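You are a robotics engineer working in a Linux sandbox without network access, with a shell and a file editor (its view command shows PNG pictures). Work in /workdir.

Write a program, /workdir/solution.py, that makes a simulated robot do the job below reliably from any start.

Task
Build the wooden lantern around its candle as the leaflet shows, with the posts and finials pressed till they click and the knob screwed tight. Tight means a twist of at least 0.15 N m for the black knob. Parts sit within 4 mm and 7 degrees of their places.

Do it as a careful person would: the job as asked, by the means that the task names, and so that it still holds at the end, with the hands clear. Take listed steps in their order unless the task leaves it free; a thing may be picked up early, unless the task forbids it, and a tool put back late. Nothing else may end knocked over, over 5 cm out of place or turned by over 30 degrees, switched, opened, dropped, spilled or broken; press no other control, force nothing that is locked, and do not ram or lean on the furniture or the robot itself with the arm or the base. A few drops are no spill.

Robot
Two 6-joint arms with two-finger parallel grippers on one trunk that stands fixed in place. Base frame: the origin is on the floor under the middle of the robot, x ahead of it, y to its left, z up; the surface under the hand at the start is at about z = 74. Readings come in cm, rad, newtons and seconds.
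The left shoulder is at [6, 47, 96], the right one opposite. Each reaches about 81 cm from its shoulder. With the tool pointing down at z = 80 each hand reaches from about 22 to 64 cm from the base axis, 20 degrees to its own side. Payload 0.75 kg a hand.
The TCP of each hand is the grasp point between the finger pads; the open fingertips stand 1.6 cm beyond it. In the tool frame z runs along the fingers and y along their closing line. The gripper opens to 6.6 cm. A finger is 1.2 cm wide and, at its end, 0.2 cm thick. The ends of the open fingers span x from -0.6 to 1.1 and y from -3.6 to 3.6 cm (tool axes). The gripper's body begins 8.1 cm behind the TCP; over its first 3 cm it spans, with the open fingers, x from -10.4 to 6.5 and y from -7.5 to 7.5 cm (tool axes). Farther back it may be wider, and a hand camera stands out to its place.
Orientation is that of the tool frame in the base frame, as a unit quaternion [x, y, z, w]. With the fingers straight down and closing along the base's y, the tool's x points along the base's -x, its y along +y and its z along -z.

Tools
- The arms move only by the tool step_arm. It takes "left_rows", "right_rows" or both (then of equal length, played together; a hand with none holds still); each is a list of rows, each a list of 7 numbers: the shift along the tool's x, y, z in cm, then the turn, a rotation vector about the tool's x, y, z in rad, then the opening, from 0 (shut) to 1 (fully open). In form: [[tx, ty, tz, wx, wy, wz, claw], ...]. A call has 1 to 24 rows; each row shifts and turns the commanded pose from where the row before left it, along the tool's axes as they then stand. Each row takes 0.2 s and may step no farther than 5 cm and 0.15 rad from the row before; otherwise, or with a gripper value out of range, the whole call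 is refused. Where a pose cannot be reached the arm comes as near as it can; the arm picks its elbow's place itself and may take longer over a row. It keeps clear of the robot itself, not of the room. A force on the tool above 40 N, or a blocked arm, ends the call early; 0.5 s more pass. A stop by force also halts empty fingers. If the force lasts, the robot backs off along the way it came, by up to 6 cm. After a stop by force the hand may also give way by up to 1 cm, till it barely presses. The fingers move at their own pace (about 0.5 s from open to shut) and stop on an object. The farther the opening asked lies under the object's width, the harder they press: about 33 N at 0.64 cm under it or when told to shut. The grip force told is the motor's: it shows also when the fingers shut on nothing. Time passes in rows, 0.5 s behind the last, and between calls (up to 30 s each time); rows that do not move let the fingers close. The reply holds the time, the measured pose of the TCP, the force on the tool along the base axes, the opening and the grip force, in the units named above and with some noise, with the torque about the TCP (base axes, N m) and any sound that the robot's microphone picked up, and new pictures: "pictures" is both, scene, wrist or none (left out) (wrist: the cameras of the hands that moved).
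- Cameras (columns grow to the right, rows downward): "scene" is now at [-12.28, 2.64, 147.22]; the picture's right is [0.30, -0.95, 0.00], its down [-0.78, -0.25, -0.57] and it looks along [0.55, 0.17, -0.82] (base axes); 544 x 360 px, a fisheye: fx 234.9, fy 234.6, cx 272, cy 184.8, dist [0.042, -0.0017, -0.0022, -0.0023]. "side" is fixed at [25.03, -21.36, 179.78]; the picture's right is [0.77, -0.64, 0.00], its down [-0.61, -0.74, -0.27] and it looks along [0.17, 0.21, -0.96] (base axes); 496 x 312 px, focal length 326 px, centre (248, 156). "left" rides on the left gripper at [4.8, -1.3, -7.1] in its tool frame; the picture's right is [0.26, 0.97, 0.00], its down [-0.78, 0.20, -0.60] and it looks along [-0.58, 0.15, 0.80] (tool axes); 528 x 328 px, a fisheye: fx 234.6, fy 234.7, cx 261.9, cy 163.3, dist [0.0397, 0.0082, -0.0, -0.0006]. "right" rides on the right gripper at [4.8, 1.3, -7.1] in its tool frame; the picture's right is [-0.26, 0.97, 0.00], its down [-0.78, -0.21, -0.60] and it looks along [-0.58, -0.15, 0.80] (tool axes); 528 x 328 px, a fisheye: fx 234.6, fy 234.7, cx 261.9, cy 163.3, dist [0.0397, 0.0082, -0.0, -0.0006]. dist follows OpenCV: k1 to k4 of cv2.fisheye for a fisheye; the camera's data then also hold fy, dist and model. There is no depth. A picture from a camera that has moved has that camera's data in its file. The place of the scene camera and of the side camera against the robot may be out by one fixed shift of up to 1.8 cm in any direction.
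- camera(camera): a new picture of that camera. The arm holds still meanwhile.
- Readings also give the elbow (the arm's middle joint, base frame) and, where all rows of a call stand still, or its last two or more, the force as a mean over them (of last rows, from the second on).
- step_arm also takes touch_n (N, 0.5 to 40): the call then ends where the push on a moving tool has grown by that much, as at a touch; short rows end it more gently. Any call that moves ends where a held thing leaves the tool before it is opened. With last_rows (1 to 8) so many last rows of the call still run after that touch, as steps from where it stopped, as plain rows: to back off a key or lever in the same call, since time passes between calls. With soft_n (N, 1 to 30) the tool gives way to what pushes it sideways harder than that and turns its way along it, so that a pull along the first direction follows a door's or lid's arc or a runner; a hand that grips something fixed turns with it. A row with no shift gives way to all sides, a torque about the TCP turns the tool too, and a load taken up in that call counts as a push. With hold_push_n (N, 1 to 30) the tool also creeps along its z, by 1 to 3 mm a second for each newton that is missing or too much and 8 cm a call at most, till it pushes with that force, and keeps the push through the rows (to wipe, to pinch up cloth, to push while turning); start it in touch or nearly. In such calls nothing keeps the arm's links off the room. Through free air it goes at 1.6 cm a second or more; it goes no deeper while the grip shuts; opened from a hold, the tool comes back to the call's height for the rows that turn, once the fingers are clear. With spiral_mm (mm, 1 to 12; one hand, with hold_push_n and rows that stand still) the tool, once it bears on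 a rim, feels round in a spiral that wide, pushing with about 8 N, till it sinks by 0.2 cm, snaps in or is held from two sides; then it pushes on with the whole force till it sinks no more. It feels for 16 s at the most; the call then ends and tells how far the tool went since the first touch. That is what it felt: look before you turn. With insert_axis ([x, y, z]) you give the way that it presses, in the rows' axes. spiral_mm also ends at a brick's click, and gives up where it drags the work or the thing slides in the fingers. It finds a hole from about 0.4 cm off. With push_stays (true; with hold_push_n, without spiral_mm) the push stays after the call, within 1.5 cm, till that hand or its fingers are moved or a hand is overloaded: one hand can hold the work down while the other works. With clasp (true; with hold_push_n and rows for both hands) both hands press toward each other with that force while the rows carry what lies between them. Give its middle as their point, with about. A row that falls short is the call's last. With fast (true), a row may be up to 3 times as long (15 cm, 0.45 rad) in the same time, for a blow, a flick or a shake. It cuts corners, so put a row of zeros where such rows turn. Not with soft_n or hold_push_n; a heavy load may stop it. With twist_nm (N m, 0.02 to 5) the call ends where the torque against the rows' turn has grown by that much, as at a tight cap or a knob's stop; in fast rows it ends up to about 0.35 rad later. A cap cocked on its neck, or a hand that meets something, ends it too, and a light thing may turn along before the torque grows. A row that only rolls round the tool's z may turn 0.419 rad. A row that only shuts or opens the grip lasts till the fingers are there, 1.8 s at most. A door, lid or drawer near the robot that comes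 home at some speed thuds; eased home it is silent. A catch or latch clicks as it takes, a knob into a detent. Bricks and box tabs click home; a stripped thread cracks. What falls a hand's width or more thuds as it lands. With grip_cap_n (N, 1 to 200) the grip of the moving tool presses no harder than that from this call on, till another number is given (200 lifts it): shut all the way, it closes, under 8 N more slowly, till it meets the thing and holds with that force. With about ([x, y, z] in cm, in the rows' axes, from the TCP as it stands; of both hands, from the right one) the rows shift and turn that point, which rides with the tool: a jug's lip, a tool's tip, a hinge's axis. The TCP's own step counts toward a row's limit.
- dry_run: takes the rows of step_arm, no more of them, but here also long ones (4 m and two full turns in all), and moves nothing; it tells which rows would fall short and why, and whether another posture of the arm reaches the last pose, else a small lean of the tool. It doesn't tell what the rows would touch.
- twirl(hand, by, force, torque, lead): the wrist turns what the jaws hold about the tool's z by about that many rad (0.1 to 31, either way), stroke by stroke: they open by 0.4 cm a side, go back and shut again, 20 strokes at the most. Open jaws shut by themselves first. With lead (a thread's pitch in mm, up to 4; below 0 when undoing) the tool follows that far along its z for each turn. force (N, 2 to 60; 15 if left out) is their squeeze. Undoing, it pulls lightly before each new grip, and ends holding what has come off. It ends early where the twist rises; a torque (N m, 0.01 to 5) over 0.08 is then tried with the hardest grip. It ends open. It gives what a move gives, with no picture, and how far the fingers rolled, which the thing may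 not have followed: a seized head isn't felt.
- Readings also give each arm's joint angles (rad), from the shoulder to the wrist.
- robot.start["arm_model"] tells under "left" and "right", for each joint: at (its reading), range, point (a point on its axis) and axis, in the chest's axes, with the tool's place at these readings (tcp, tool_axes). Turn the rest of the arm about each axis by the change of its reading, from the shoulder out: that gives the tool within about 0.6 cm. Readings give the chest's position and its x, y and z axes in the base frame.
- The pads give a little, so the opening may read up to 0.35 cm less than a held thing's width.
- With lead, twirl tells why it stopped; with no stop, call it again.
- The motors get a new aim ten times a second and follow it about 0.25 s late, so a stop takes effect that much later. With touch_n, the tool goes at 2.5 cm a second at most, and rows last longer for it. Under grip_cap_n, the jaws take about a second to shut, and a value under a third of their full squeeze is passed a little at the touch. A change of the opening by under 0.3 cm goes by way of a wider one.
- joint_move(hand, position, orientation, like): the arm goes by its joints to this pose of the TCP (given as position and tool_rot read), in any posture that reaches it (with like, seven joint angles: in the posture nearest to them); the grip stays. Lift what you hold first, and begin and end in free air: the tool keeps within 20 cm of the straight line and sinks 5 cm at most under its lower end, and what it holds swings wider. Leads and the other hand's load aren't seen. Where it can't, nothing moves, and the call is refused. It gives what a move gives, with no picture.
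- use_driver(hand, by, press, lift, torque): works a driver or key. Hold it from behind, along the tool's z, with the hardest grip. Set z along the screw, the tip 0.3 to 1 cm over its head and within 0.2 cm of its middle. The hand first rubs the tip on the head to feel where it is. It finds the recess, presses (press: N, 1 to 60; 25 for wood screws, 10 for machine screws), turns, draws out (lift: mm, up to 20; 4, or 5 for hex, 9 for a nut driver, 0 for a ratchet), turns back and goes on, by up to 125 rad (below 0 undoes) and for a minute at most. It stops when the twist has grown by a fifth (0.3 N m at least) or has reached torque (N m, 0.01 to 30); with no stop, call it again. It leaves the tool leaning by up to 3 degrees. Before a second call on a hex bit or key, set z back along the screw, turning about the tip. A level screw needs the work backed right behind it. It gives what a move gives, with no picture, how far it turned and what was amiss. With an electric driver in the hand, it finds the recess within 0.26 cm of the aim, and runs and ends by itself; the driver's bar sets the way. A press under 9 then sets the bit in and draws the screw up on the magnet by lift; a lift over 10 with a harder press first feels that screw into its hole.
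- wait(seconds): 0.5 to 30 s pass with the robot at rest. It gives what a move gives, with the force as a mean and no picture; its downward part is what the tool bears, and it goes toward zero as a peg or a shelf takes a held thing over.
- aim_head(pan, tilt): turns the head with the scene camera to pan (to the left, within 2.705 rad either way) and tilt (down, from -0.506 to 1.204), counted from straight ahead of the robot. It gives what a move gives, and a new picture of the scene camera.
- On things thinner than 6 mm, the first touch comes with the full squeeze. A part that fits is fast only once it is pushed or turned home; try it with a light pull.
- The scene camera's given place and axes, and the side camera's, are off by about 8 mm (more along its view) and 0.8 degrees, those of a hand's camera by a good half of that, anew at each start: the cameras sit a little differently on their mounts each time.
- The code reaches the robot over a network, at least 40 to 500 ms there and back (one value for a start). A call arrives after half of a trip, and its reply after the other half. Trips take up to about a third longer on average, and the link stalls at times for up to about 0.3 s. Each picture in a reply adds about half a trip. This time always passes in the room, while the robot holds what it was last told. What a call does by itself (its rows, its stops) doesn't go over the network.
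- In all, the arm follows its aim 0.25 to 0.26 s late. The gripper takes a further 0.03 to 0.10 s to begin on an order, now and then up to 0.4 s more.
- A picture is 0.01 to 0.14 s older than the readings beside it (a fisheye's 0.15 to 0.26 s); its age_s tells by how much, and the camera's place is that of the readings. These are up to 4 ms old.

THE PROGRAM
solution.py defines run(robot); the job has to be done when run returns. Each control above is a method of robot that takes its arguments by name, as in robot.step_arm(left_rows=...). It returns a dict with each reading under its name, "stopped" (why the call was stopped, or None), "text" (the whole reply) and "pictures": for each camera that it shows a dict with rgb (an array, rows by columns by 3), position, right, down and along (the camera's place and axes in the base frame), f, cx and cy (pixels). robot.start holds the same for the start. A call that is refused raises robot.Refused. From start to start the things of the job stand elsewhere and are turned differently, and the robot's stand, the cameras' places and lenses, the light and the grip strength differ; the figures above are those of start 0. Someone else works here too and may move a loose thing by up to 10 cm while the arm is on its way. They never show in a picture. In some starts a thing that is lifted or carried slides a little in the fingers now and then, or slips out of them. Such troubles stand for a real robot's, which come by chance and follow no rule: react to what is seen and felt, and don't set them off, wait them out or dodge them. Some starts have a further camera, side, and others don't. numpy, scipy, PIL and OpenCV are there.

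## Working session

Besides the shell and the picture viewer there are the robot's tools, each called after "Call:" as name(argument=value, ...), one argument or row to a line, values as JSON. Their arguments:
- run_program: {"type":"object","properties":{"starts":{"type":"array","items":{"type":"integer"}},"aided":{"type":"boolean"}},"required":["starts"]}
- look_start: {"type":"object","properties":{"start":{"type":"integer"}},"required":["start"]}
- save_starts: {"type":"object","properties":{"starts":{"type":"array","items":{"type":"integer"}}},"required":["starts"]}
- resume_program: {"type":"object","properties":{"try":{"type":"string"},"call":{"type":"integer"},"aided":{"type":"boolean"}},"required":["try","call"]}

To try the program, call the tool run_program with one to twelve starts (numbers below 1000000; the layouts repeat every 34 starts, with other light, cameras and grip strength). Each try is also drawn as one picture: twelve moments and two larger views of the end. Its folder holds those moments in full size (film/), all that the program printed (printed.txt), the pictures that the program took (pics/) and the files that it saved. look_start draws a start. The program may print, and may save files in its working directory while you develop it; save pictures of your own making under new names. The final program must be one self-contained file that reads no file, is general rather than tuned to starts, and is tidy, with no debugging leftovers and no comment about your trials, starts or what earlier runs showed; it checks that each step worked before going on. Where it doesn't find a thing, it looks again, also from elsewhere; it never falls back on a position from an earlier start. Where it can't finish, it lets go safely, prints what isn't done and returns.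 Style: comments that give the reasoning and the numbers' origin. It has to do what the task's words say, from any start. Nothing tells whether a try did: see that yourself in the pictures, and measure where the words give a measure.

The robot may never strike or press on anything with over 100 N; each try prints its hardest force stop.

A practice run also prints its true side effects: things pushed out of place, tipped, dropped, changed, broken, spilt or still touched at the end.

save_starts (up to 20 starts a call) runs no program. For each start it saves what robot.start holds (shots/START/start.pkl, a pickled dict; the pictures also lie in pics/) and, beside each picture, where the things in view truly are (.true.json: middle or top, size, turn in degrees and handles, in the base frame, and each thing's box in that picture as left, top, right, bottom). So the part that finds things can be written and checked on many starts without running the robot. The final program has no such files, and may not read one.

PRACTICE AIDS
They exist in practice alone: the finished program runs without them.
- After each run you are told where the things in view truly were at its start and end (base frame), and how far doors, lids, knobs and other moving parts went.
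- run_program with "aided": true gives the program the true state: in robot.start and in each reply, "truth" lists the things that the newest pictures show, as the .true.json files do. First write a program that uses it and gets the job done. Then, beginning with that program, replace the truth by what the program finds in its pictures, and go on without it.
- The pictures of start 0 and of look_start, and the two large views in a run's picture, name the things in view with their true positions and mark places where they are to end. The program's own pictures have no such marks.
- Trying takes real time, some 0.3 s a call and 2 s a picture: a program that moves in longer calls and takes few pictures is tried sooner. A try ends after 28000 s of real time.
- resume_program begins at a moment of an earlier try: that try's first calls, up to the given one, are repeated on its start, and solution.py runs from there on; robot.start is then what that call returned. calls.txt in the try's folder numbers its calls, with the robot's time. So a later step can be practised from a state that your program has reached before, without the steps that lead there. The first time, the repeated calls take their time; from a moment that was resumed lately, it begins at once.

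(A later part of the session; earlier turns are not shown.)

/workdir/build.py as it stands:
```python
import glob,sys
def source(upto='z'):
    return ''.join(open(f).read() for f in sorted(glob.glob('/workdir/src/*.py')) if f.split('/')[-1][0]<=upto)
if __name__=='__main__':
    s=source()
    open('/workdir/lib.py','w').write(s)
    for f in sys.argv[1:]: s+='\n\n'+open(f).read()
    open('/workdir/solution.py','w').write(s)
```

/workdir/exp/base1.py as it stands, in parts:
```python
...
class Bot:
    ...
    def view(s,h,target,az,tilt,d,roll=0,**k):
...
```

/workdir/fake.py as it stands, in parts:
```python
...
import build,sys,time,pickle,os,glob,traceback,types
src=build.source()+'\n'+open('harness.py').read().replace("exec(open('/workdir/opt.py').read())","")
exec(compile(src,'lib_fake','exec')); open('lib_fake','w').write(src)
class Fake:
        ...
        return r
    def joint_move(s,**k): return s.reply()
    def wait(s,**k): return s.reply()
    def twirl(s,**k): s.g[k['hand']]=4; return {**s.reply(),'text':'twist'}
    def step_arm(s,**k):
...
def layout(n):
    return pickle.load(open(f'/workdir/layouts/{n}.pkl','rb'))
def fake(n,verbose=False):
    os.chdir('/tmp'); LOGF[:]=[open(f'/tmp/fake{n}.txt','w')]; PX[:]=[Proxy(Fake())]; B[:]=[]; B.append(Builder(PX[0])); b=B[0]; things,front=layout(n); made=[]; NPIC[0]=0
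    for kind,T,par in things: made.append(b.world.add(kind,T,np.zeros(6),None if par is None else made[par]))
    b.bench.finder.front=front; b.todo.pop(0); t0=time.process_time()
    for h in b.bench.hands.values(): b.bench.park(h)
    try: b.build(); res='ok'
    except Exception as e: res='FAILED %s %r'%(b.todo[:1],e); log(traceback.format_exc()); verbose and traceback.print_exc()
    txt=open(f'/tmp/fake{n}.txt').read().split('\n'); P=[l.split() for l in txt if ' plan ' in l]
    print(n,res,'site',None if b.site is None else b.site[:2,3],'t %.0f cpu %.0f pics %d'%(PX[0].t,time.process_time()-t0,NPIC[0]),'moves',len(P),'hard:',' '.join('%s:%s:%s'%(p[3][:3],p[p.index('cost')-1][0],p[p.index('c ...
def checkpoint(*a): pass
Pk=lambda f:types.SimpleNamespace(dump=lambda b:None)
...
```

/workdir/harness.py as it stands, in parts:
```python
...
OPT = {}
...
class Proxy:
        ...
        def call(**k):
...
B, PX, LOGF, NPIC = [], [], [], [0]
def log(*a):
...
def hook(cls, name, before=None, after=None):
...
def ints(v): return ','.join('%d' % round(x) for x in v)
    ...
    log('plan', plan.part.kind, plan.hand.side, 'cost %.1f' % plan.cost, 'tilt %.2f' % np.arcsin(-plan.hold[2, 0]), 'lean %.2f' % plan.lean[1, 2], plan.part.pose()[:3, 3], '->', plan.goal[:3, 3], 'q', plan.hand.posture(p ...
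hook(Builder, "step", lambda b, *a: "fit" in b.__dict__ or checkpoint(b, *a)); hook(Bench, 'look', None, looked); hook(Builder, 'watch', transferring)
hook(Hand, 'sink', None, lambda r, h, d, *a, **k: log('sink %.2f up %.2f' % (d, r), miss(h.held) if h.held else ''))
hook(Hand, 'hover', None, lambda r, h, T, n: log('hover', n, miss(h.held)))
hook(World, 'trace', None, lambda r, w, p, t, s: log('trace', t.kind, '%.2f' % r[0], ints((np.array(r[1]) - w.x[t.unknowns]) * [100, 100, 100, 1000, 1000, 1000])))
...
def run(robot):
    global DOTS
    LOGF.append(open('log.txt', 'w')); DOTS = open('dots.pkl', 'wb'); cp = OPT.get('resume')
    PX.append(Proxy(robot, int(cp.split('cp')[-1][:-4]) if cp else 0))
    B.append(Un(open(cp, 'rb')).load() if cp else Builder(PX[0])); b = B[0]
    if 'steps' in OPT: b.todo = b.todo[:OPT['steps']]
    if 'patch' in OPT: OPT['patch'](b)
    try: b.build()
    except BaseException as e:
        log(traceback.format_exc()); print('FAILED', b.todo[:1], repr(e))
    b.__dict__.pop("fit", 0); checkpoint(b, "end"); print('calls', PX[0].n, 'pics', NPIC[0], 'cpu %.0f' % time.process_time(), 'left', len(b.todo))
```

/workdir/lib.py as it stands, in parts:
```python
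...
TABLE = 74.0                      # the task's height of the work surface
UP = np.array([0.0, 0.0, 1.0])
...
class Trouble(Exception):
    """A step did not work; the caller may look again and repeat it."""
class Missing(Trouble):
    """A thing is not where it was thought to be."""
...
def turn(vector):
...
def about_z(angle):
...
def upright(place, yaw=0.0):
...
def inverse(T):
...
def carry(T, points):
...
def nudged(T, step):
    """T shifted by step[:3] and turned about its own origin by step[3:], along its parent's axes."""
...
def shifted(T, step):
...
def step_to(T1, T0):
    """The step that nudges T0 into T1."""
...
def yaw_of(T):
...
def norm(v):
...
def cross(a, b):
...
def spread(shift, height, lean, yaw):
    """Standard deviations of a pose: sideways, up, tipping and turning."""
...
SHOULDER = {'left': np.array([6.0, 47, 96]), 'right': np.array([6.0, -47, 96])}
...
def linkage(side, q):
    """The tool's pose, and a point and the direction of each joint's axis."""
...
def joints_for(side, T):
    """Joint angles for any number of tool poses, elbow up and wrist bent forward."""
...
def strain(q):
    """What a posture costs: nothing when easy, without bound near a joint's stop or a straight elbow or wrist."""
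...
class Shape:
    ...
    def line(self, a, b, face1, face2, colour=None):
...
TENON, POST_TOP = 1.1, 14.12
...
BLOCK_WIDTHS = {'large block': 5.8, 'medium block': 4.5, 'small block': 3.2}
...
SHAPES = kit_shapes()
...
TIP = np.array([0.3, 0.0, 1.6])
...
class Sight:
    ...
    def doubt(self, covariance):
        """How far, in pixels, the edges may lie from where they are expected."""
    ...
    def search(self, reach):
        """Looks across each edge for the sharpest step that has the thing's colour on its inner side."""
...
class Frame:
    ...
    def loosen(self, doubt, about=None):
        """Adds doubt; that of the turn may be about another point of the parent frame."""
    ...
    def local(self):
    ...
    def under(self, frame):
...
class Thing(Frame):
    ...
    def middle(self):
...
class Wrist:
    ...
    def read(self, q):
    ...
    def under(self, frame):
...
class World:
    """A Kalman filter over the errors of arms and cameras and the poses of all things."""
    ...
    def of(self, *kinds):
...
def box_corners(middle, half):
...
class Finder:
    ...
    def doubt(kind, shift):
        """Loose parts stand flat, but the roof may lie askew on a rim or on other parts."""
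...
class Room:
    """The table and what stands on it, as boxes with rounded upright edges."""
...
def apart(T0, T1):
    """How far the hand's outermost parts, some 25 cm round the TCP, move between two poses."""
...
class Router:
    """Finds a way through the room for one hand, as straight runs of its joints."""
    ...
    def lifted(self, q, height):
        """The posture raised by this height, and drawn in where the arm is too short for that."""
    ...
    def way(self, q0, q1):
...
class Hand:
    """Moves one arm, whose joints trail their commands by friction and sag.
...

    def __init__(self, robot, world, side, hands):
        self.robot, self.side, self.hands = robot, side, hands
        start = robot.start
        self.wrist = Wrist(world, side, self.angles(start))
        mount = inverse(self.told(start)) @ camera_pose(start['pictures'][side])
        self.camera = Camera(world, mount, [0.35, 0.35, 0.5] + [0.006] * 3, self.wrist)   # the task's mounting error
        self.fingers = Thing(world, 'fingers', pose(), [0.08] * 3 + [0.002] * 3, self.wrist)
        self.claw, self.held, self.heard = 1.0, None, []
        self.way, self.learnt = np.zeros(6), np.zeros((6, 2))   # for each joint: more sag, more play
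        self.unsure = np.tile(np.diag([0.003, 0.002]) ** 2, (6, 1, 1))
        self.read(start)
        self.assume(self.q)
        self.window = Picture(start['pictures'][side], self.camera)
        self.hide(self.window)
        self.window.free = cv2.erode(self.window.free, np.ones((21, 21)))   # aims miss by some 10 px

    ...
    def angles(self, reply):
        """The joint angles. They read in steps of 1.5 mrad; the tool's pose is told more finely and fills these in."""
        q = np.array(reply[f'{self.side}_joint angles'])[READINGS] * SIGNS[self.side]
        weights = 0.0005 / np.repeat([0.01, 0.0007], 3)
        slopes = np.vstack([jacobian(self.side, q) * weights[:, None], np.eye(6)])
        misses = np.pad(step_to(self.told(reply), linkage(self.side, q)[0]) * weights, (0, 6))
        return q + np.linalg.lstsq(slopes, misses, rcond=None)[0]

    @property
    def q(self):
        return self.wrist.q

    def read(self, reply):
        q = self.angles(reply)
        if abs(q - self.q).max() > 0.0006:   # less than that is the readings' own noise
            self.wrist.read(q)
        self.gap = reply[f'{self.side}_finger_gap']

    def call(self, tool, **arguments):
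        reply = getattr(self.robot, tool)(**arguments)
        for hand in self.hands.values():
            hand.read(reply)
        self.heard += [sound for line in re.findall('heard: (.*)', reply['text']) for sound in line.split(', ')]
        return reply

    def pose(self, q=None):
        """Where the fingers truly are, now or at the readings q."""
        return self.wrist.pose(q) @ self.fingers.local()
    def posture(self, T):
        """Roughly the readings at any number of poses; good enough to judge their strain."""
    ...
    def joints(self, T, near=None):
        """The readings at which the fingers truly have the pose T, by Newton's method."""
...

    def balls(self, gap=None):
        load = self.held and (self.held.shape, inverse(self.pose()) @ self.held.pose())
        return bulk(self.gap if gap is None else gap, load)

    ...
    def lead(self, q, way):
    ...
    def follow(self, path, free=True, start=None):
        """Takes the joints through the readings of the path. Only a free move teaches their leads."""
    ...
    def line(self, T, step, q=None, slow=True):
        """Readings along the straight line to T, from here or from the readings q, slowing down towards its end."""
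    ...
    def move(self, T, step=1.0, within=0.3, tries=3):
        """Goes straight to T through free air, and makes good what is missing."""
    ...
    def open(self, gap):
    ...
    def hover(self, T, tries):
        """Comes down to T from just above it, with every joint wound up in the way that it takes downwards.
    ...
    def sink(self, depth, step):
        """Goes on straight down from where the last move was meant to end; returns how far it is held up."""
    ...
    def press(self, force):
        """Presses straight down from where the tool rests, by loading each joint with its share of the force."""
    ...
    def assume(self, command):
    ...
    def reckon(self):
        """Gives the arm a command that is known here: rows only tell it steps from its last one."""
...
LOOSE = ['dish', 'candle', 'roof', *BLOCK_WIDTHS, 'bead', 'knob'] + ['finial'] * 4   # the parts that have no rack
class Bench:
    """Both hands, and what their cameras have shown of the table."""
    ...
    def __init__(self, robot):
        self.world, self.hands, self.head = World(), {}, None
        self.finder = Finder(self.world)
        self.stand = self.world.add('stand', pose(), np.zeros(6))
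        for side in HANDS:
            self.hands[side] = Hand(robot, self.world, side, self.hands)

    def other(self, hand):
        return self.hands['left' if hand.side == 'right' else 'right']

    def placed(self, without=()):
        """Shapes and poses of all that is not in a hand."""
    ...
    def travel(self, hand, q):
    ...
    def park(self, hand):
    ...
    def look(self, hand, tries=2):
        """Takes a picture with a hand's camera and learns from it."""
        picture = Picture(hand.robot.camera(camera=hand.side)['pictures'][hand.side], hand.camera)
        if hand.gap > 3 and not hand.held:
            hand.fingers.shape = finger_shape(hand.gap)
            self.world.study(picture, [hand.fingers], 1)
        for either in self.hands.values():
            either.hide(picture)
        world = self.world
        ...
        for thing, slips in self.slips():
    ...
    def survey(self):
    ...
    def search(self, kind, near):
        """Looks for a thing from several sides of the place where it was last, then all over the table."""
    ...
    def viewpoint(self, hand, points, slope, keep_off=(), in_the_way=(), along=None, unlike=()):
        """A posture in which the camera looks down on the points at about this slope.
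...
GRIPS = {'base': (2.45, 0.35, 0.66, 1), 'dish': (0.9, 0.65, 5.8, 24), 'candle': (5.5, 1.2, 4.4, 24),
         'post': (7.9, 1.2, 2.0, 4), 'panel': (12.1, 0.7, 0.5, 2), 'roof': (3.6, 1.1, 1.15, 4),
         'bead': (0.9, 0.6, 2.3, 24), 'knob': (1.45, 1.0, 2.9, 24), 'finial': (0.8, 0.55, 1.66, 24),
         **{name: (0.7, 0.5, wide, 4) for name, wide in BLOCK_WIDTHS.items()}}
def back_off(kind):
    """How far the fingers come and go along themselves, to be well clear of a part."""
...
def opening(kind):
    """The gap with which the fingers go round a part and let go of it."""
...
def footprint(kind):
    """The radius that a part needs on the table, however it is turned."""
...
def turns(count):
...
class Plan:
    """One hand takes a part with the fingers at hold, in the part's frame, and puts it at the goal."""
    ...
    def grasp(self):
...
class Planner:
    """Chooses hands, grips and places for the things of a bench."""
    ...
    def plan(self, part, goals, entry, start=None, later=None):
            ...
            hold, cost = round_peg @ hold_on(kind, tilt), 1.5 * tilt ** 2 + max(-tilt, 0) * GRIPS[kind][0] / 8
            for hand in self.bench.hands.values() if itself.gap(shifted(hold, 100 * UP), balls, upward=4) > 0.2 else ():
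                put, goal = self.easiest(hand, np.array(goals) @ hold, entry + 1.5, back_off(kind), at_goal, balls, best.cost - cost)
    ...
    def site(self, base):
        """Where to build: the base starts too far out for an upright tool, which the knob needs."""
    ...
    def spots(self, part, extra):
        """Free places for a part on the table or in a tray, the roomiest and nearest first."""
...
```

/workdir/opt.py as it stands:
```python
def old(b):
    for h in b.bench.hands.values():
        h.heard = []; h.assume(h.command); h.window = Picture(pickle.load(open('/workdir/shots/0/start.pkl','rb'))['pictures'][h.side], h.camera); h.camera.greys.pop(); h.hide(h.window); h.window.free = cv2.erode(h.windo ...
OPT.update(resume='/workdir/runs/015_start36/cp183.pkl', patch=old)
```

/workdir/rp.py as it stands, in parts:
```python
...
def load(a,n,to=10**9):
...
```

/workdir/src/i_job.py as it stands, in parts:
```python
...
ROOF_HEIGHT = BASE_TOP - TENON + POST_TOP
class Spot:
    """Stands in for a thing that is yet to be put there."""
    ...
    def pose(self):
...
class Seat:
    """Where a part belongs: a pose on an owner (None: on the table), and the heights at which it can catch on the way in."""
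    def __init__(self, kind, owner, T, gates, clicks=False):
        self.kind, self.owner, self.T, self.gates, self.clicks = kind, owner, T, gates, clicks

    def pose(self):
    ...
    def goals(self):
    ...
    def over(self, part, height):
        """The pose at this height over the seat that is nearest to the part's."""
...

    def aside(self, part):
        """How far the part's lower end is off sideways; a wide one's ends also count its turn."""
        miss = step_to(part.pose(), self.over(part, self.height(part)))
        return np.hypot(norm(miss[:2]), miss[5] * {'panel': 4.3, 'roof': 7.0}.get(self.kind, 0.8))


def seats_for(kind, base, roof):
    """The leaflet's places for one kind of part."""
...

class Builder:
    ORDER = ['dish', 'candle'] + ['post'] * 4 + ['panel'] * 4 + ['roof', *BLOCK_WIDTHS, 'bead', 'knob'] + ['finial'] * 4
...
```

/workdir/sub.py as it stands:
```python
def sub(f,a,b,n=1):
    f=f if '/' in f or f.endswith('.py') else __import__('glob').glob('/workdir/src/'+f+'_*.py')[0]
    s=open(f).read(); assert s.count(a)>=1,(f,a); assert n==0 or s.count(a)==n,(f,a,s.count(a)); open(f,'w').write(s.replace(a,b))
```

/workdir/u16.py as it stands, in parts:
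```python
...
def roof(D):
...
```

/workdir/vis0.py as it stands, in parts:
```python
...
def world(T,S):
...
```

```bash
cd /workdir && export OMP_NUM_THREADS=1 OPENBLAS_NUM_THREADS=1 && cp -r src /tmp/src_018 && python - <<'E'
from sub import sub
s=open('src/i_job.py').read()
a=s.index('class Builder:'); 
head=s[:a]
head=head.replace('''    def aside(self, part):
        """How far the part's lower end is off sideways; a wide one's ends also count its turn."""
        miss = step_to(part.pose(), self.over(part, self.height(part)))
        return np.hypot(norm(miss[:2]), miss[5] * {'panel': 4.3, 'roof': 7.0}.get(self.kind, 0.8))
''','''    def miss(self, part):
        """How the part's lower end is off sideways and in its turn."""
        return step_to(part.pose(), self.over(part, 0)) * [1, 1, 0, 0, 0, 1]

    def aside(self, part, aim=0):
        """How far the part's lower end is off its aim; a wide one's ends also count its turn."""
        return norm((self.miss(part) - aim) * [1, 1, 0, 0, 0, {'panel': 4.3, 'roof': 7.0}.get(self.kind, 0.8)])

    def has(self, part):
        """Whether the part is in the seat, or on its way in."""
        return self.owner is not None and self.aside(part) < 0.3 and -0.5 < self.height(part) < self.gates[0] - 0.2
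''')
body='''class Fitter:
    """Takes single parts and puts them in their seats."""
    TWIST = 0.22   # N m: the task's 0.15, with room for the error of the motors' torque
    PITCH = 1.5    # mm

    def __init__(self, bench):
        self.bench, self.world = bench, bench.world
        self.errand = None   # the plan at work, its seat, and where the part was taken

    def watch(self, plan, seat):
        """Brings the other hand to where it sees the seat and is out of the way."""
        hand, bench, shape = plan.hand, self.bench, plan.part.shape
        watcher, put, top = bench.other(hand), plan.goal @ plan.hold, seat.gates[0]
        poses = [shifted(put, height * UP) for height in (0, top + 1, top + 5)]
        poses += [T @ pose(-back * UP) for T in (put, plan.grasp()) for back in (0, 9)]
        poses += [put @ spin for spin in turns(8) if seat.screwed]
        solids = [hand.solids(hand.posture(T)) for T in poses]
        keep_off = sum(solids, hand.solids() + [(shape, shifted(plan.goal, height * UP)) for height in (0, top + 3)])
        if seat.owner is not None:
            # The part's lower end and what it enters, seen across the view of the hand's own camera.
            points = np.vstack([carry(plan.goal, box_corners(top * UP, np.array([*shape.half[:2] + 0.7, high]))) for high in (0.3, 2.5)])
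            screens = solids[1] + [(part.shape, part.pose()) for part in self.world.things if part.under(bench.base)]
            bench.travel(watcher, bench.viewpoint(watcher, points, 0.55, keep_off, screens, along=put[:3, 1]))
        elif Router(watcher, Room(keep_off), watcher.balls()).gap(watcher.q) < 4:
            bench.park(watcher)

    def sees(self, hand, part):
        sight = self.bench.look(hand).sights[part]
        return sight.share > 0.4 or sight.worth.sum() < 8

    def approach(self, plan):
        """Brings the open fingers round the part, looking on the way: someone may have moved it."""
        hand, part, bench, away = plan.hand, plan.part, self.bench, back_off(plan.part.kind)
        hand.open(hand.OPEN)
        backs = [back for back in (11, 9, 7, 5.5) if np.isfinite(strain(hand.posture(plan.grasp() @ pose(-back * UP))))]
        bench.travel(hand, hand.joints(plan.grasp() @ pose(-max(backs + [away]) * UP)))
        part.loosen(bench.finder.doubt(part.kind, 0.1 if part.parent else 0.2))
        if not self.sees(hand, part):
            raise Missing(part)
        if not plan.lean[1, 2]:
            hand.open(opening(part.kind))
        hand.move(plan.grasp() @ pose(-(away - 1) * UP), step=1.6, tries=1)
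        if not self.sees(hand, part):
            raise Missing(part)
        self.close_in(plan)

    def close_in(self, plan):
        for _ in range(3):
            plan.hand.move(plan.grasp(), step=0.8, tries=1)
            self.bench.look(plan.hand)
            if (abs(step_to(inverse(plan.grasp()) @ plan.hand.pose(), pose())[:3]) < [0.15, 0.15, 0.12]).all():
                return

    def take(self, plan):
        hand, part = plan.hand, plan.part
        self.approach(plan)
        before = inverse(hand.pose()) @ part.pose() @ plan.lean
        hand.open(0)
        if not hand.grips(part):
            raise Trouble(f'the fingers closed to {hand.gap} cm on the {part.kind}')
        # The pads centre the part between them and turn it flat against them.
        grip = carry(before, GRIPS[part.kind][0] * UP)
        square = turn(cross(before[:3, :3] @ plan.hold[:3, 1], np.array([0.0, 1, 0])))
        part.put(pose(grip * [1, 0, 1], square) @ pose(-grip) @ before, np.zeros(6), hand.fingers)
        part.loosen([0.06, 0.03, 0.06, 0.006, 0.015, 0.01], about=grip)
        hand.held = part

    def lift(self, hand, seat):
        """Raises the held part straight up, till it is clear of the seat if it is in that."""
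        inside = seat.owner is not None and seat.aside(hand.held) < 2
        height = max(seat.gates[0] - seat.height(hand.held), 0) if inside else 0
        hand.follow(hand.line(shifted(hand.pose(), max(height + 1.4, 2.5) * UP), 0.5), free=False)
        self.bench.look(hand)

    def check(self, hand, touched=False):
        """Looks at the part and its seat from both hands. A touch may have moved either."""
        if touched:
            hand.held.loosen([0.04, 0.02, 0.06, 0.008, 0.02, 0.008], about=TIP / 2)
            self.bench.base.loosen(spread(0.15, 0.002, 0.0002, 0.015))
        self.bench.look(hand)
        self.bench.look(self.bench.other(hand))

    def enter(self, hand, seat, gate):
        """Brings the part's lower end through the gate, the height at which it can catch.

        The fits leave about as much room as the arm's scatter, and a part that is dragged over a
        rim only swings in the fingers. So it is aimed in free air and tried with a light touch,
        till it goes in. Where it lands on the rim tells how to aim the next time.
        """
        part, touched, aim, chance = hand.held, False, np.zeros(6), np.random.default_rng(0)
        for tries in range(30):
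            hand.hover(nudged(seat.over(part, gate + (0.2 if tries else 0.3)), aim) @ inverse(part.local()), tries)
            if seat.aside(part, aim) > 0.15 and tries % 3 < 2 and not touched:
                continue
            self.check(hand, touched)
            touched = seat.aside(part, aim) < min(0.08 + 0.01 * tries, 0.2)
            if touched:
                depth = min(0.35, gate)
                held_up = hand.sink(seat.height(part) - gate + depth - (hand.pose() - hand.pose(hand.meant))[2, 3], 0.15)
                if held_up > 0.3 * depth:
                    self.check(hand, touched)
                if seat.height(part) < gate - 0.5 * depth or seat.screwed and seat.aside(part) < 0.12:
                    return
                # A part that catches though it looks right is seen wrongly by a little; the aim then roams.
                roam = chance.normal(0, min(0.008 * tries, 0.07), 6) * [1, 1, 0, 0, 0, 0.1]
                aim = np.clip(0.85 * aim - 0.5 * seat.miss(part) + roam, -0.15, 0.15)
        raise Trouble(f'the {part.kind} does not go in')

    def lower(self, hand, seat, height):
        """Goes down to this height over the seat in short steps; tells whether nothing held the part up."""
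        for step in itertools.chain((0.7, 1.0), itertools.repeat(1.5)):
            left = seat.height(hand.held) - height - (hand.pose() - hand.pose(hand.meant))[2, 3]
            if hand.sink(np.clip(left, 0.01, step), 0.3) > 0.65:
                return False
            if left < step:
                return True

    def insert(self, hand, seat):
        part = hand.held
        gates = [gate for gate in seat.gates if gate < seat.height(part) + 0.2]
        for _ in range(6):
            if gates:
                self.enter(hand, seat, gates.pop(0))
            clear = self.lower(hand, seat, gates[0] + 0.3 if gates else -0.2)
            self.check(hand, touched=True)
            if not gates and seat.height(part) < (0.5 if seat.clicks else 0.2):
                return
            if not clear or not gates:
                gates.insert(0, seat.height(part))
        raise Trouble(f'the {part.kind} sticks')

    def click(self, hand):
        """Presses ever harder till the click is heard. The fingers slide along a part from about 24 N."""
        for force in (8, 14, 20, 26):
            if not self.bench.clicked():
                hand.press(force)
        hand.press(0)

    def screw(self, plan, seat):
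        """Twirls the knob down its thread, which rests on the screw's end, till the twist tells that it is tight."""
        hand, knob = plan.hand, plan.part
        for k in range(6):
            reply = hand.call('twirl', hand=hand.side, by=[6.3, 12.6, 20, 31, 31, 31][k], torque=self.TWIST, lead=self.PITCH)
            hand.assume(hand.q + hand.lead(hand.q, np.zeros(6)))
            hand.claw = hand.gap / hand.OPEN
            height = max(seat.height(knob), 0)
            self.let_go(hand, seat, height)
            hand.reckon()
            knob.loosen(spread(0, 0.2, 0, 0))
            self.confirm(hand, knob)
            if seat.height(knob) < 0.15 and k:
                return
            plan = Plan(0, hand, knob, pose(R=about_z(yaw_of(inverse(knob.pose()) @ hand.pose()) - yaw_of(plan.hold))) @ plan.hold, plan.goal, plan.lean)
            hand.open(opening('knob'))
            self.close_in(plan)
            knob.put(inverse(hand.pose()) @ knob.pose(), np.zeros(6), hand.fingers)
        raise Trouble('the knob does not get tight')

    def let_go(self, hand, seat, height=0.0):
        part, bench = self.errand[0].part, self.bench
        hand.open(opening(part.kind))
        hand.held = None
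        if seat.owner is None:
            T = part.pose()
            part.put(upright([*T[:2, 3], seat.pose()[2, 3]], yaw_of(T)), bench.finder.doubt(part.kind, 0.2))
        else:
            part.put(inverse(seat.owner.pose()) @ seat.over(part, height), spread(0.04, 0.1, 0.006, 0.02), seat.owner)
            bench.base.loosen(spread(0.15, 0.002, 0.0002, 0.015))
        hand.move(hand.pose() @ pose(-back_off(part.kind) * UP), step=1.0, tries=1)
        hand.open(hand.OPEN)

    def confirm(self, hand, part):
        """Makes sure that a part is where it was left."""
        hands = [hand, self.bench.other(hand)] if part.parent else [hand]
        for _ in range(2):
            sights = [self.bench.look(either).sights[part] for either in hands]
            if max(sight.share for sight in sights) > 0.45 or sum(sight.worth.sum() for sight in sights) < 8:
                return
            part.loosen(spread(0.3, 0.4 if part.parent else 0, 0.03, 0.1))
        raise Missing(part)

    def put(self, plan, seat):
        """Brings the held part into the seat and leaves it there."""
        hand, part, bench = plan.hand, plan.part, self.bench
        if not seat.has(part):
            bench.travel(hand, hand.joints(shifted(plan.goal, (seat.gates[0] + 1.5) * UP) @ inverse(part.local())))
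            part.loosen([0.1, 0.02, 0.1, 0.004, 0.03, 0.006], about=TIP / 2)
        if seat.owner is None:
            bench.look(hand)
            hand.move(seat.over(part, 0.6) @ inverse(part.local()), step=0.6)
            self.lower(hand, seat, -0.2)
        elif seat.screwed:
            self.check(hand)
            if not seat.has(part):
                self.enter(hand, seat, seat.gates[0])
            return self.screw(plan, seat)
        else:
            self.check(hand)
            self.insert(hand, seat)
        if seat.clicks and not bench.clicked():
            self.click(hand)
        self.let_go(hand, seat)
        self.confirm(hand, part)

    def begin(self, plan, seat):
        part = plan.part
        self.watch(plan, seat)
        racked = part.parent is not None and part.parent.kind == 'rack'
        origin = Seat(part.kind, part.parent, part.local(), [TENON]) if racked else Seat(part.kind, None, part.pose(), [0.0])
        self.errand = plan, seat, seat if seat.has(part) else origin
        self.take(plan)

    def transfer(self, plan, seat):
        self.begin(plan, seat)
        if not seat.has(plan.part):
            self.lift(plan.hand, seat)
        self.put(plan, seat)
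        self.errand = None

    def slide(self, plan, poses):
        """Slides the base along the poses. Its peg is too short to carry it safely, so it is only just lifted."""
        hand, seat = plan.hand, Seat('base', None, plan.goal, [0.0])
        self.begin(plan, seat)
        path = [hand.q]
        for T in poses:
            path += hand.line(shifted(T, 0.3 * UP) @ inverse(plan.part.local()), 1.0, path[-1], slow=False)
        hand.follow(path[1:], free=False)
        self.lower(hand, seat, -0.1)
        self.let_go(hand, seat)
        self.confirm(hand, plan.part)
        self.errand = None

    def recover(self):
        """After a trouble, leaves the hand open and in free air. What it still holds goes back to where it was."""
        plan, seat, origin = self.errand
        hand, part = plan.hand, plan.part
        slipped = hand.held and not hand.grips(part)
        if hand.held and not slipped:
            if part.kind == 'base' or seat.screwed and seat.has(part):
                self.let_go(hand, seat, max(seat.height(part), 0))
            else:
                self.lift(hand, seat)
                hand.reckon()
                self.put(Plan(0, hand, part, plan.hold, origin.over(part, 0) if origin is seat else origin.pose(), plan.lean), origin)
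        else:
            if slipped:
                part.put(part.pose(), np.zeros(6))
            hand.held = None
            hand.open(max(opening(part.kind), hand.gap))
            back = hand.pose() @ pose(-back_off(part.kind) * UP)
            if norm(hand.pose()[:3, 3] - part.middle()) < part.shape.radius + 4 and np.isfinite(strain(hand.posture(back))):
                hand.move(back, tries=1)
            hand.open(hand.OPEN)
        hand.reckon()
        self.errand = None
        if slipped:
            raise Missing(part)


class Builder:
    """Does the leaflet's steps in their order."""
    ORDER = ['dish', 'candle'] + ['post'] * 4 + ['panel'] * 4 + ['roof', *BLOCK_WIDTHS, 'bead', 'knob'] + ['finial'] * 4

    def __init__(self, robot):
        self.bench = Bench(robot)
        self.world, self.planner, self.fitter = self.bench.world, Planner(self.bench), Fitter(self.bench)
        self.todo = ['survey', 'base'] + self.ORDER
        self.fitted, self.site = [], None
        self.lost = {}   # for each kind, where one was last seen that is no longer there

    def loose(self, kind):
        return [thing for thing in self.world.of(kind) if thing not in self.fitted]

    def seek(self, kind):
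        """Makes sure that the parts of a kind that are still needed are known; at least one must be."""
        if len(self.loose(kind)) < self.todo.count(kind):
            # What was never seen may have lain under the roof.
            self.bench.search(kind, self.lost.get(kind, self.lost.get('roof', np.array([45, -30, TABLE]))))
        if not self.loose(kind):
            raise Trouble(f'the {kind} is not to be found')

    def set_aside(self, part, onward, extra=()):
        """Moves a part to a free spot from which onward finds a plan for it."""
        options = []
        for k, place in enumerate(self.planner.spots(part, extra)):
            plan = self.planner.plan(part, [pose(place) @ spin for spin in turns(24)], 0)
            later = plan and onward(plan.goal)
            if later:
                options.append((plan.cost + later.cost + 0.1 * k, plan))
            if options and min(cost for cost, _ in options) < 1.5 + 0.5 * k:
                break
        if not options:
            raise Trouble(f'there is no place to set the {part.kind} aside')
        plan = min(options, key=lambda option: option[0])[1]
        self.fitter.transfer(plan, Seat(part.kind, None, plan.goal, [0.0]))

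    def make_room(self, part):
        """Sets a part aside if it would lie under the lantern, or be hard to bring to its seat once that stands."""
        early, base = part.kind in ('dish', 'candle'), SHAPES['base']
        gone = self.world.of('base') if early else self.world.of('base', 'post', 'panel', 'roof', 'candle', 'dish')
        standing = self.bench.placed([part, *gone]) + [(base if early else SHAPES['lantern'], self.site)]
        seats = seats_for(part.kind, Spot(self.site), Spot(shifted(self.site, ROOF_HEIGHT * UP)))
        seat = max(seats, key=lambda seat: norm(seat.pose()[:3, 3] - SHOULDER['left']))

        def onward(start):
            return self.planner.plan(part, seat.goals(), seat.gates[0], start, standing)

        swept = [(base, T) for T in self.planner.slide(self.bench.base.pose(), self.site)]
        gap = min(abs(carry(inverse(T), part.pose()[:3, 3])[:2]).max() for _, T in swept) - base.half[0] - footprint(part.kind)
        near = norm((part.pose() - self.site)[:2, 3]) < 22 or part.kind == 'knob'
        if gap < 1 or near and getattr(onward(part.pose()), 'cost', np.inf) > 4:
            self.set_aside(part, onward, swept)

    def move_base(self):
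        self.seek('base')
        base = self.bench.base
        self.site = self.planner.site(base)
        for part in sorted(self.world.of(*LOOSE), key=lambda part: -part.shape.height):
            if part.kind != 'roof':
                self.make_room(part)
        plan = self.planner.plan(base, [self.site], 0)
        if plan is None:
            raise Trouble('no hand can move the base')
        self.fitter.slide(plan, self.planner.slide(base.pose(), self.site))
        if apart(base.pose(), self.site) > 3:
            raise Trouble('the base has not come along')

    def add(self, kind):
        self.seek(kind)
        seats = [seat for seat in seats_for(kind, self.bench.base, next(iter(self.world.of('roof')), None))
                 if not any(seat.has(part) for part in self.fitted if part.kind == kind)]
        # The rack is emptied from the front and the seats are filled from the back: nothing then blocks reach or view.
        seat = max(seats, key=lambda seat: norm(seat.pose()[:3, 3] - SHOULDER['left']))
        part = min(self.loose(kind), key=lambda part: (not seat.has(part), norm(part.pose()[:3, 3] - SHOULDER['left'])))
        self.lost[kind] = part.pose()[:3, 3]

        def to_seat(start=None):
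            return self.planner.plan(part, seat.goals(), seat.gates[0], start)

        plan = to_seat()
        if part.parent is None and (plan is None or plan.cost > 6):   # it has to change hands or grips
            self.set_aside(part, to_seat)
            plan = to_seat()
        if plan is None:
            raise Trouble(f'no hand can bring the {kind} to its place')
        self.fitter.transfer(plan, seat)
        if seat.height(part) > 0.25 or seat.aside(part) > 0.35:
            raise Trouble(f'the {kind} is not quite in its place')
        if seat.clicks and not self.bench.clicked():
            raise Trouble(f'the {kind} has not clicked')
        self.fitted.append(part)

    def step(self, name):
        if name == 'survey':
            self.bench.survey()
        elif name == 'base':
            self.move_base()
        else:
            self.add(name)

    def attempt(self, action, *arguments):
        """Tells whether the action went through; if not, prints why."""
        try:
            action(*arguments)
            return True
        except Trouble as trouble:
            print(f'Trouble: {trouble}')
            if isinstance(trouble, Missing) and trouble.thing in self.world.things:
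                self.lost[trouble.thing.kind] = trouble.thing.pose()[:3, 3]
                self.world.things.remove(trouble.thing)
            return False

    def build(self):
        failures = 0
        while self.todo and failures < 4:
            if self.attempt(self.step, self.todo[0]):
                self.todo.pop(0)
                self.bench.heard.clear()
                failures = 0
            else:
                failures += 1
            for _ in range(3):
                if self.fitter.errand:
                    self.attempt(self.fitter.recover)
        for hand in self.bench.hands.values():
            self.attempt(self.bench.park, hand)
        print('Not done: ' + ', '.join(self.todo) if self.todo else 'The lantern is built.')


def run(robot):
    Builder(robot).build()
'''
head=head.replace("self.kind, self.owner, self.T, self.gates, self.clicks = kind, owner, T, gates, clicks","self.kind, self.owner, self.T, self.gates, self.clicks = kind, owner, T, gates, clicks\n        self.screwed = kind == 'knob' and owner is not None")
open('src/i_job.py','w').write(head+body)
sub('f',"def __init__(self, robot, world, side, hands):\n        self.robot, self.side, self.hands = robot, side, hands","def __init__(self, robot, world, side, hands, heard):\n        self.robot, self.side, self.hands, self.heard = robot, side, hands, heard")
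sub('f',"self.claw, self.held, self.heard = 1.0, None, []","self.claw, self.held = 1.0, None")
sub('f','''        reply = getattr(self.robot, tool)(**arguments)
        for hand in self.hands.values():
            hand.read(reply)
''','''        try:
            reply = getattr(self.robot, tool)(**arguments)
        except self.robot.Refused as refusal:
            self.assume(self.q)
            raise Trouble(f'{tool} was refused: {refusal}') from None
        for hand in self.hands.values() if tool != 'camera' else ():
            hand.read(reply)
''')
sub('f','''    def balls(self, gap=None):''','''    def grips(self, part):
        """Whether the shut fingers have the part between them; the task says that the pads give by up to 0.35 cm."""
        return max(GRIPS[part.kind][2] - 0.4, 0.2) < self.gap < GRIPS[part.kind][2] + 0.3

    def balls(self, gap=None):''')
sub('g',"self.world, self.hands, self.head = World(), {}, None","self.world, self.hands, self.head, self.heard = World(), {}, None, []")
sub('g',"Hand(robot, self.world, side, self.hands)","Hand(robot, self.world, side, self.hands, self.heard)")
sub('g',"hand.robot.camera(camera=hand.side)","hand.call('camera', camera=hand.side)")
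sub('g','''    def other(self, hand):''','''    @property
    def base(self):
        return self.world.of('base')[0]

    def clicked(self):
        """A post or finial snaps as it goes home, and pops if it is drawn out again."""
        return [sound for sound in self.heard if sound in ('snap', 'pop')][-1:] == ['snap']

    def other(self, hand):''')
sub('h',"            for hand in self.bench.hands.values() if itself","            hold = hold @ pose(twirled * TIP * [1, 0, 0])\n            for hand in self.bench.hands.values() if itself")
sub('i','''            screens = solids[1] + [(part.shape, part.pose()) for part in self.world.things if part.under(bench.base)]''','''            screens = solids[1] + [(part.shape, part.pose()) for part in self.world.things if part.under(bench.base)]''')
sub('harness.py','''hook(Builder, "step", lambda b, *a: "fit" in b.__dict__ or checkpoint(b, *a)); hook(Bench, 'look', None, looked); hook(Builder, 'watch', transferring)''','''hook(Builder, "step", lambda b, *a: checkpoint(b, *a)); hook(Bench, 'look', None, looked); hook(Fitter, 'watch', transferring)
hook(Fitter, 'confirm', None, lambda r, f, h, p: log('left', p.kind, miss(p)))
_T = Trouble.__init__
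def _ti(s, *a): _T(s, *a); s.at = PX[0].n
_A = Builder.attempt
def _att(b, action, *a):
    def act(*a):
        try: action(*a)
        except Trouble as t:
            log(' X ', action.__name__, repr(t), '<', ' '.join(f.name for f in traceback.extract_tb(t.__traceback__)[1:] if f.name not in ('new', 'act'))); raise
    return _A(b, act, *a)
Builder.attempt = _att''')
sub('harness.py','''b.__dict__.pop("fit", 0); checkpoint''','checkpoint')
sub('harness.py',"hook(Hand, 'hover', None, lambda r, h, T, n: log('hover', n, miss(h.held)))","hook(Hand, 'hover', None, lambda r, h, T, n: log('hover', n, miss(h.held), 'aim', ints((T @ h.held.local() - OPT['seat'].pose())[:2, 3] * 100)))")
sub('fake.py',"    def joint_move(s,**k)","    def camera(s,**k): return s.reply()\n    def joint_move(s,**k)")
sub('fake.py',"    try: b.build(); res='ok'","    try: b.build(); res='ok' if not b.todo else 'NOT DONE '+b.todo[0]")
sub('fake.py',"def twirl(s,**k): s.g[k['hand']]=4; return","def twirl(s,**k): s.g[k['hand']]=4; h=k['hand']; s.q[h]=joints_for(h,shifted(linkage(h,s.q[h])[0],-.3*UP)); return")
E
echo "" > opt.py; python build.py harness.py; (timeout 560 python fake.py 1 9 > /tmp/f1.txt 2>&1 &) ; timeout 560 python fake.py 4 6 10 2>&1 | cut -c1-250; cat /tmp/f1.txt | cut -c1-250
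```

```text
Trouble: no hand can bring the panel to its place
Trouble: no hand can bring the panel to its place
Trouble: no hand can bring the panel to its place
Trouble: no hand can bring the panel to its place
Not done: panel, panel, panel, panel, roof, large block, medium block, small block, bead, knob, finial, finial, finial, finial
4 NOT DONE panel site [40. -7.] t 405 cpu 55 pics 94 moves 10 hard: kno:r:3.1 pos:r:6.0 pos:l:4.2
Trouble: there is no place to set the knob aside
Trouble: there is no place to set the knob aside
Trouble: there is no place to set the knob aside
Trouble: there is no place to set the knob aside
Not done: base, dish, candle, post, post, post, post, panel, panel, panel, panel, roof, large block, medium block, small block, bead, knob, finial, finial, finial, finial
6 NOT DONE base site [36. -4.] t 8 cpu 44 pics 0 moves 0 hard: 
Trouble: there is no place to set the finial aside
Trouble: there is no place to set the finial aside
Trouble: there is no place to set the finial aside
Trouble: there is no place to set the finial aside
Not done: finial, finial
10 NOT DONE finial site [35.  4.] t 986 cpu 257 pics 245 moves 21 hard: kno:l:2.9
Trouble: there is no place to set the large block aside
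Trouble: there is no place to set the large block aside
Trouble: there is no place to set the large block aside
Trouble: there is no place to set the large block aside
Not done: base, dish, candle, post, post, post, post, panel, panel, panel, panel, roof, large block, medium block, small block, bead, knob, finial, finial, finial, finial
1 NOT DONE base site [40. 10.] t 73 cpu 27 pics 12 moves 2 hard: 
Trouble: there is no place to set the dish aside
Trouble: there is no place to set the dish aside
Trouble: there is no place to set the dish aside
Trouble: there is no place to set the dish aside
Not done: dish, candle, post, post, post, post, panel, panel, panel, panel, roof, large block, medium block, small block, bead, knob, finial, finial, finial, finial
9 NOT DONE dish site [40. 10.] t 174 cpu 62 pics 28 moves 5 hard: lar:r:2.9 bas:l:3.6
```

```bash
cd /workdir && export OMP_NUM_THREADS=1 OPENBLAS_NUM_THREADS=1 && ls layouts && cat > mp.py <<'E'
# top-down maps of layouts
import build,sys,pickle
exec(build.source())
def draw(n,site=None,sc=4):
    things,front=pickle.load(open(f'/workdir/layouts/{n}.pkl','rb')); im=np.full((62*sc,124*sc,3),255,np.uint8); P=[]
    px=lambda p:(int((62-p[1])*sc),int((76-p[0])*sc))
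    for kind,T,par in things:
        T=T if par is None else P[par]@T; P.append(T)
        if kind in('stand','wall','leaflet'): continue
        col={'tray':(0,160,0),'knob':(0,0,255),'finial':(0,0,0),'bead':(255,0,0),'candle':(0,180,220),'dish':(200,0,200)}.get(kind,(40,80,140))
        for (m,h),r in list(zip(SHAPES[kind].blocks,SHAPES[kind].rounding))[:1 if kind in('tray','roof','base','post') else 9]:
            if r: cv2.circle(im,px(carry(T,m)),int(r*sc),col,1)
            else: cv2.polylines(im,[np.array([px(carry(T,m+h*[a,b,0])) for a,b in((1,1),(1,-1),(-1,-1),(-1,1))])],True,col,1)
    for s in SHOULDER.values():
        for r in(49,55): cv2.circle(im,px(s),r*sc,(200,200,200),1)
    cv2.line(im,px((front[0]+60*front[1],60)),px((front[0]-60*front[1],-60)),(0,0,0),1); cv2.line(im,px((19,60)),px((19,-60)),(150,150,255),1)
    if site: cv2.drawMarker(im,px(site),(0,0,255)); cv2.circle(im,px(site),int(7.25*sc),(0,0,255),1)
    cv2.putText(im,str(n),(5,20),0,.7,(0,0,0)); return im
if __name__=='__main__':
    A=[eval(a) for a in sys.argv[1:]]; I=[draw(*a) if isinstance(a,tuple) else draw(a) for a in A]
    while len(I)%2: I.append(I[0]*0)
    cv2.imwrite('v/a.png',np.vstack([np.hstack(I[k:k+2]) for k in range(0,len(I),2)]))
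E
python mp.py '1,(40,10)' '9,(40,10)' '4,(40,-7)' '6,(36,-4)' '10,(35,4)' 3
```

```text
0.pkl
1.pkl
10.pkl
11.pkl
2.pkl
3.pkl
4.pkl
5.pkl
6.pkl
7.pkl
8.pkl
9.pkl
```

View /workdir/v/a.png

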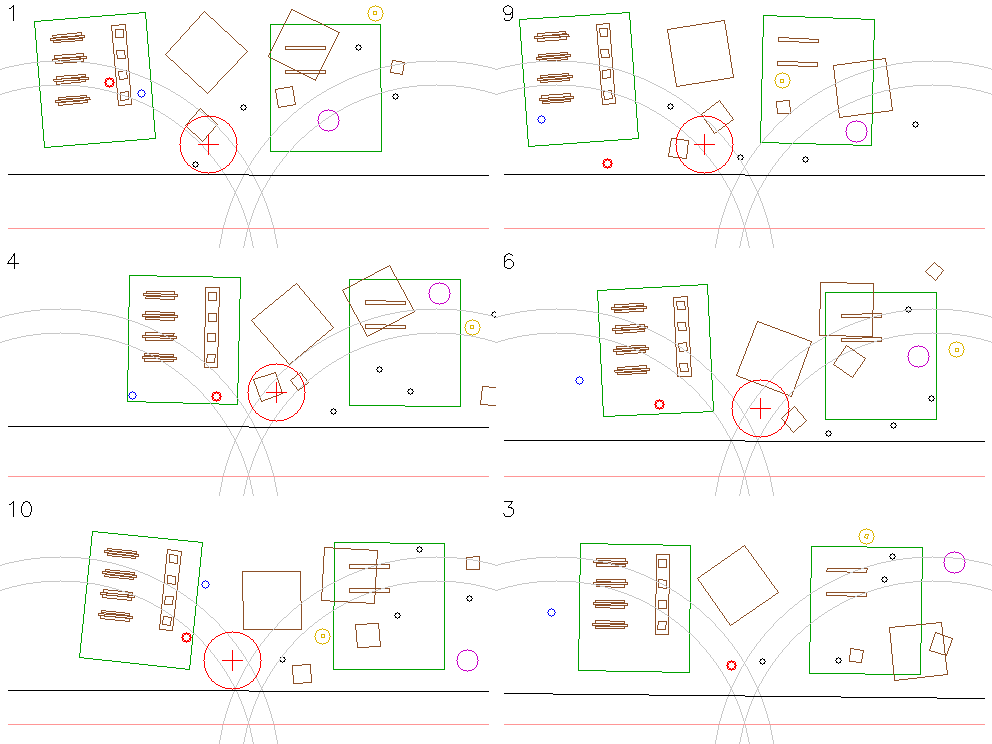

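```bash
cd /workdir && echo "OPT.update(steps=1)" > opt.py && python build.py harness.py
```

```text
(no output)
```

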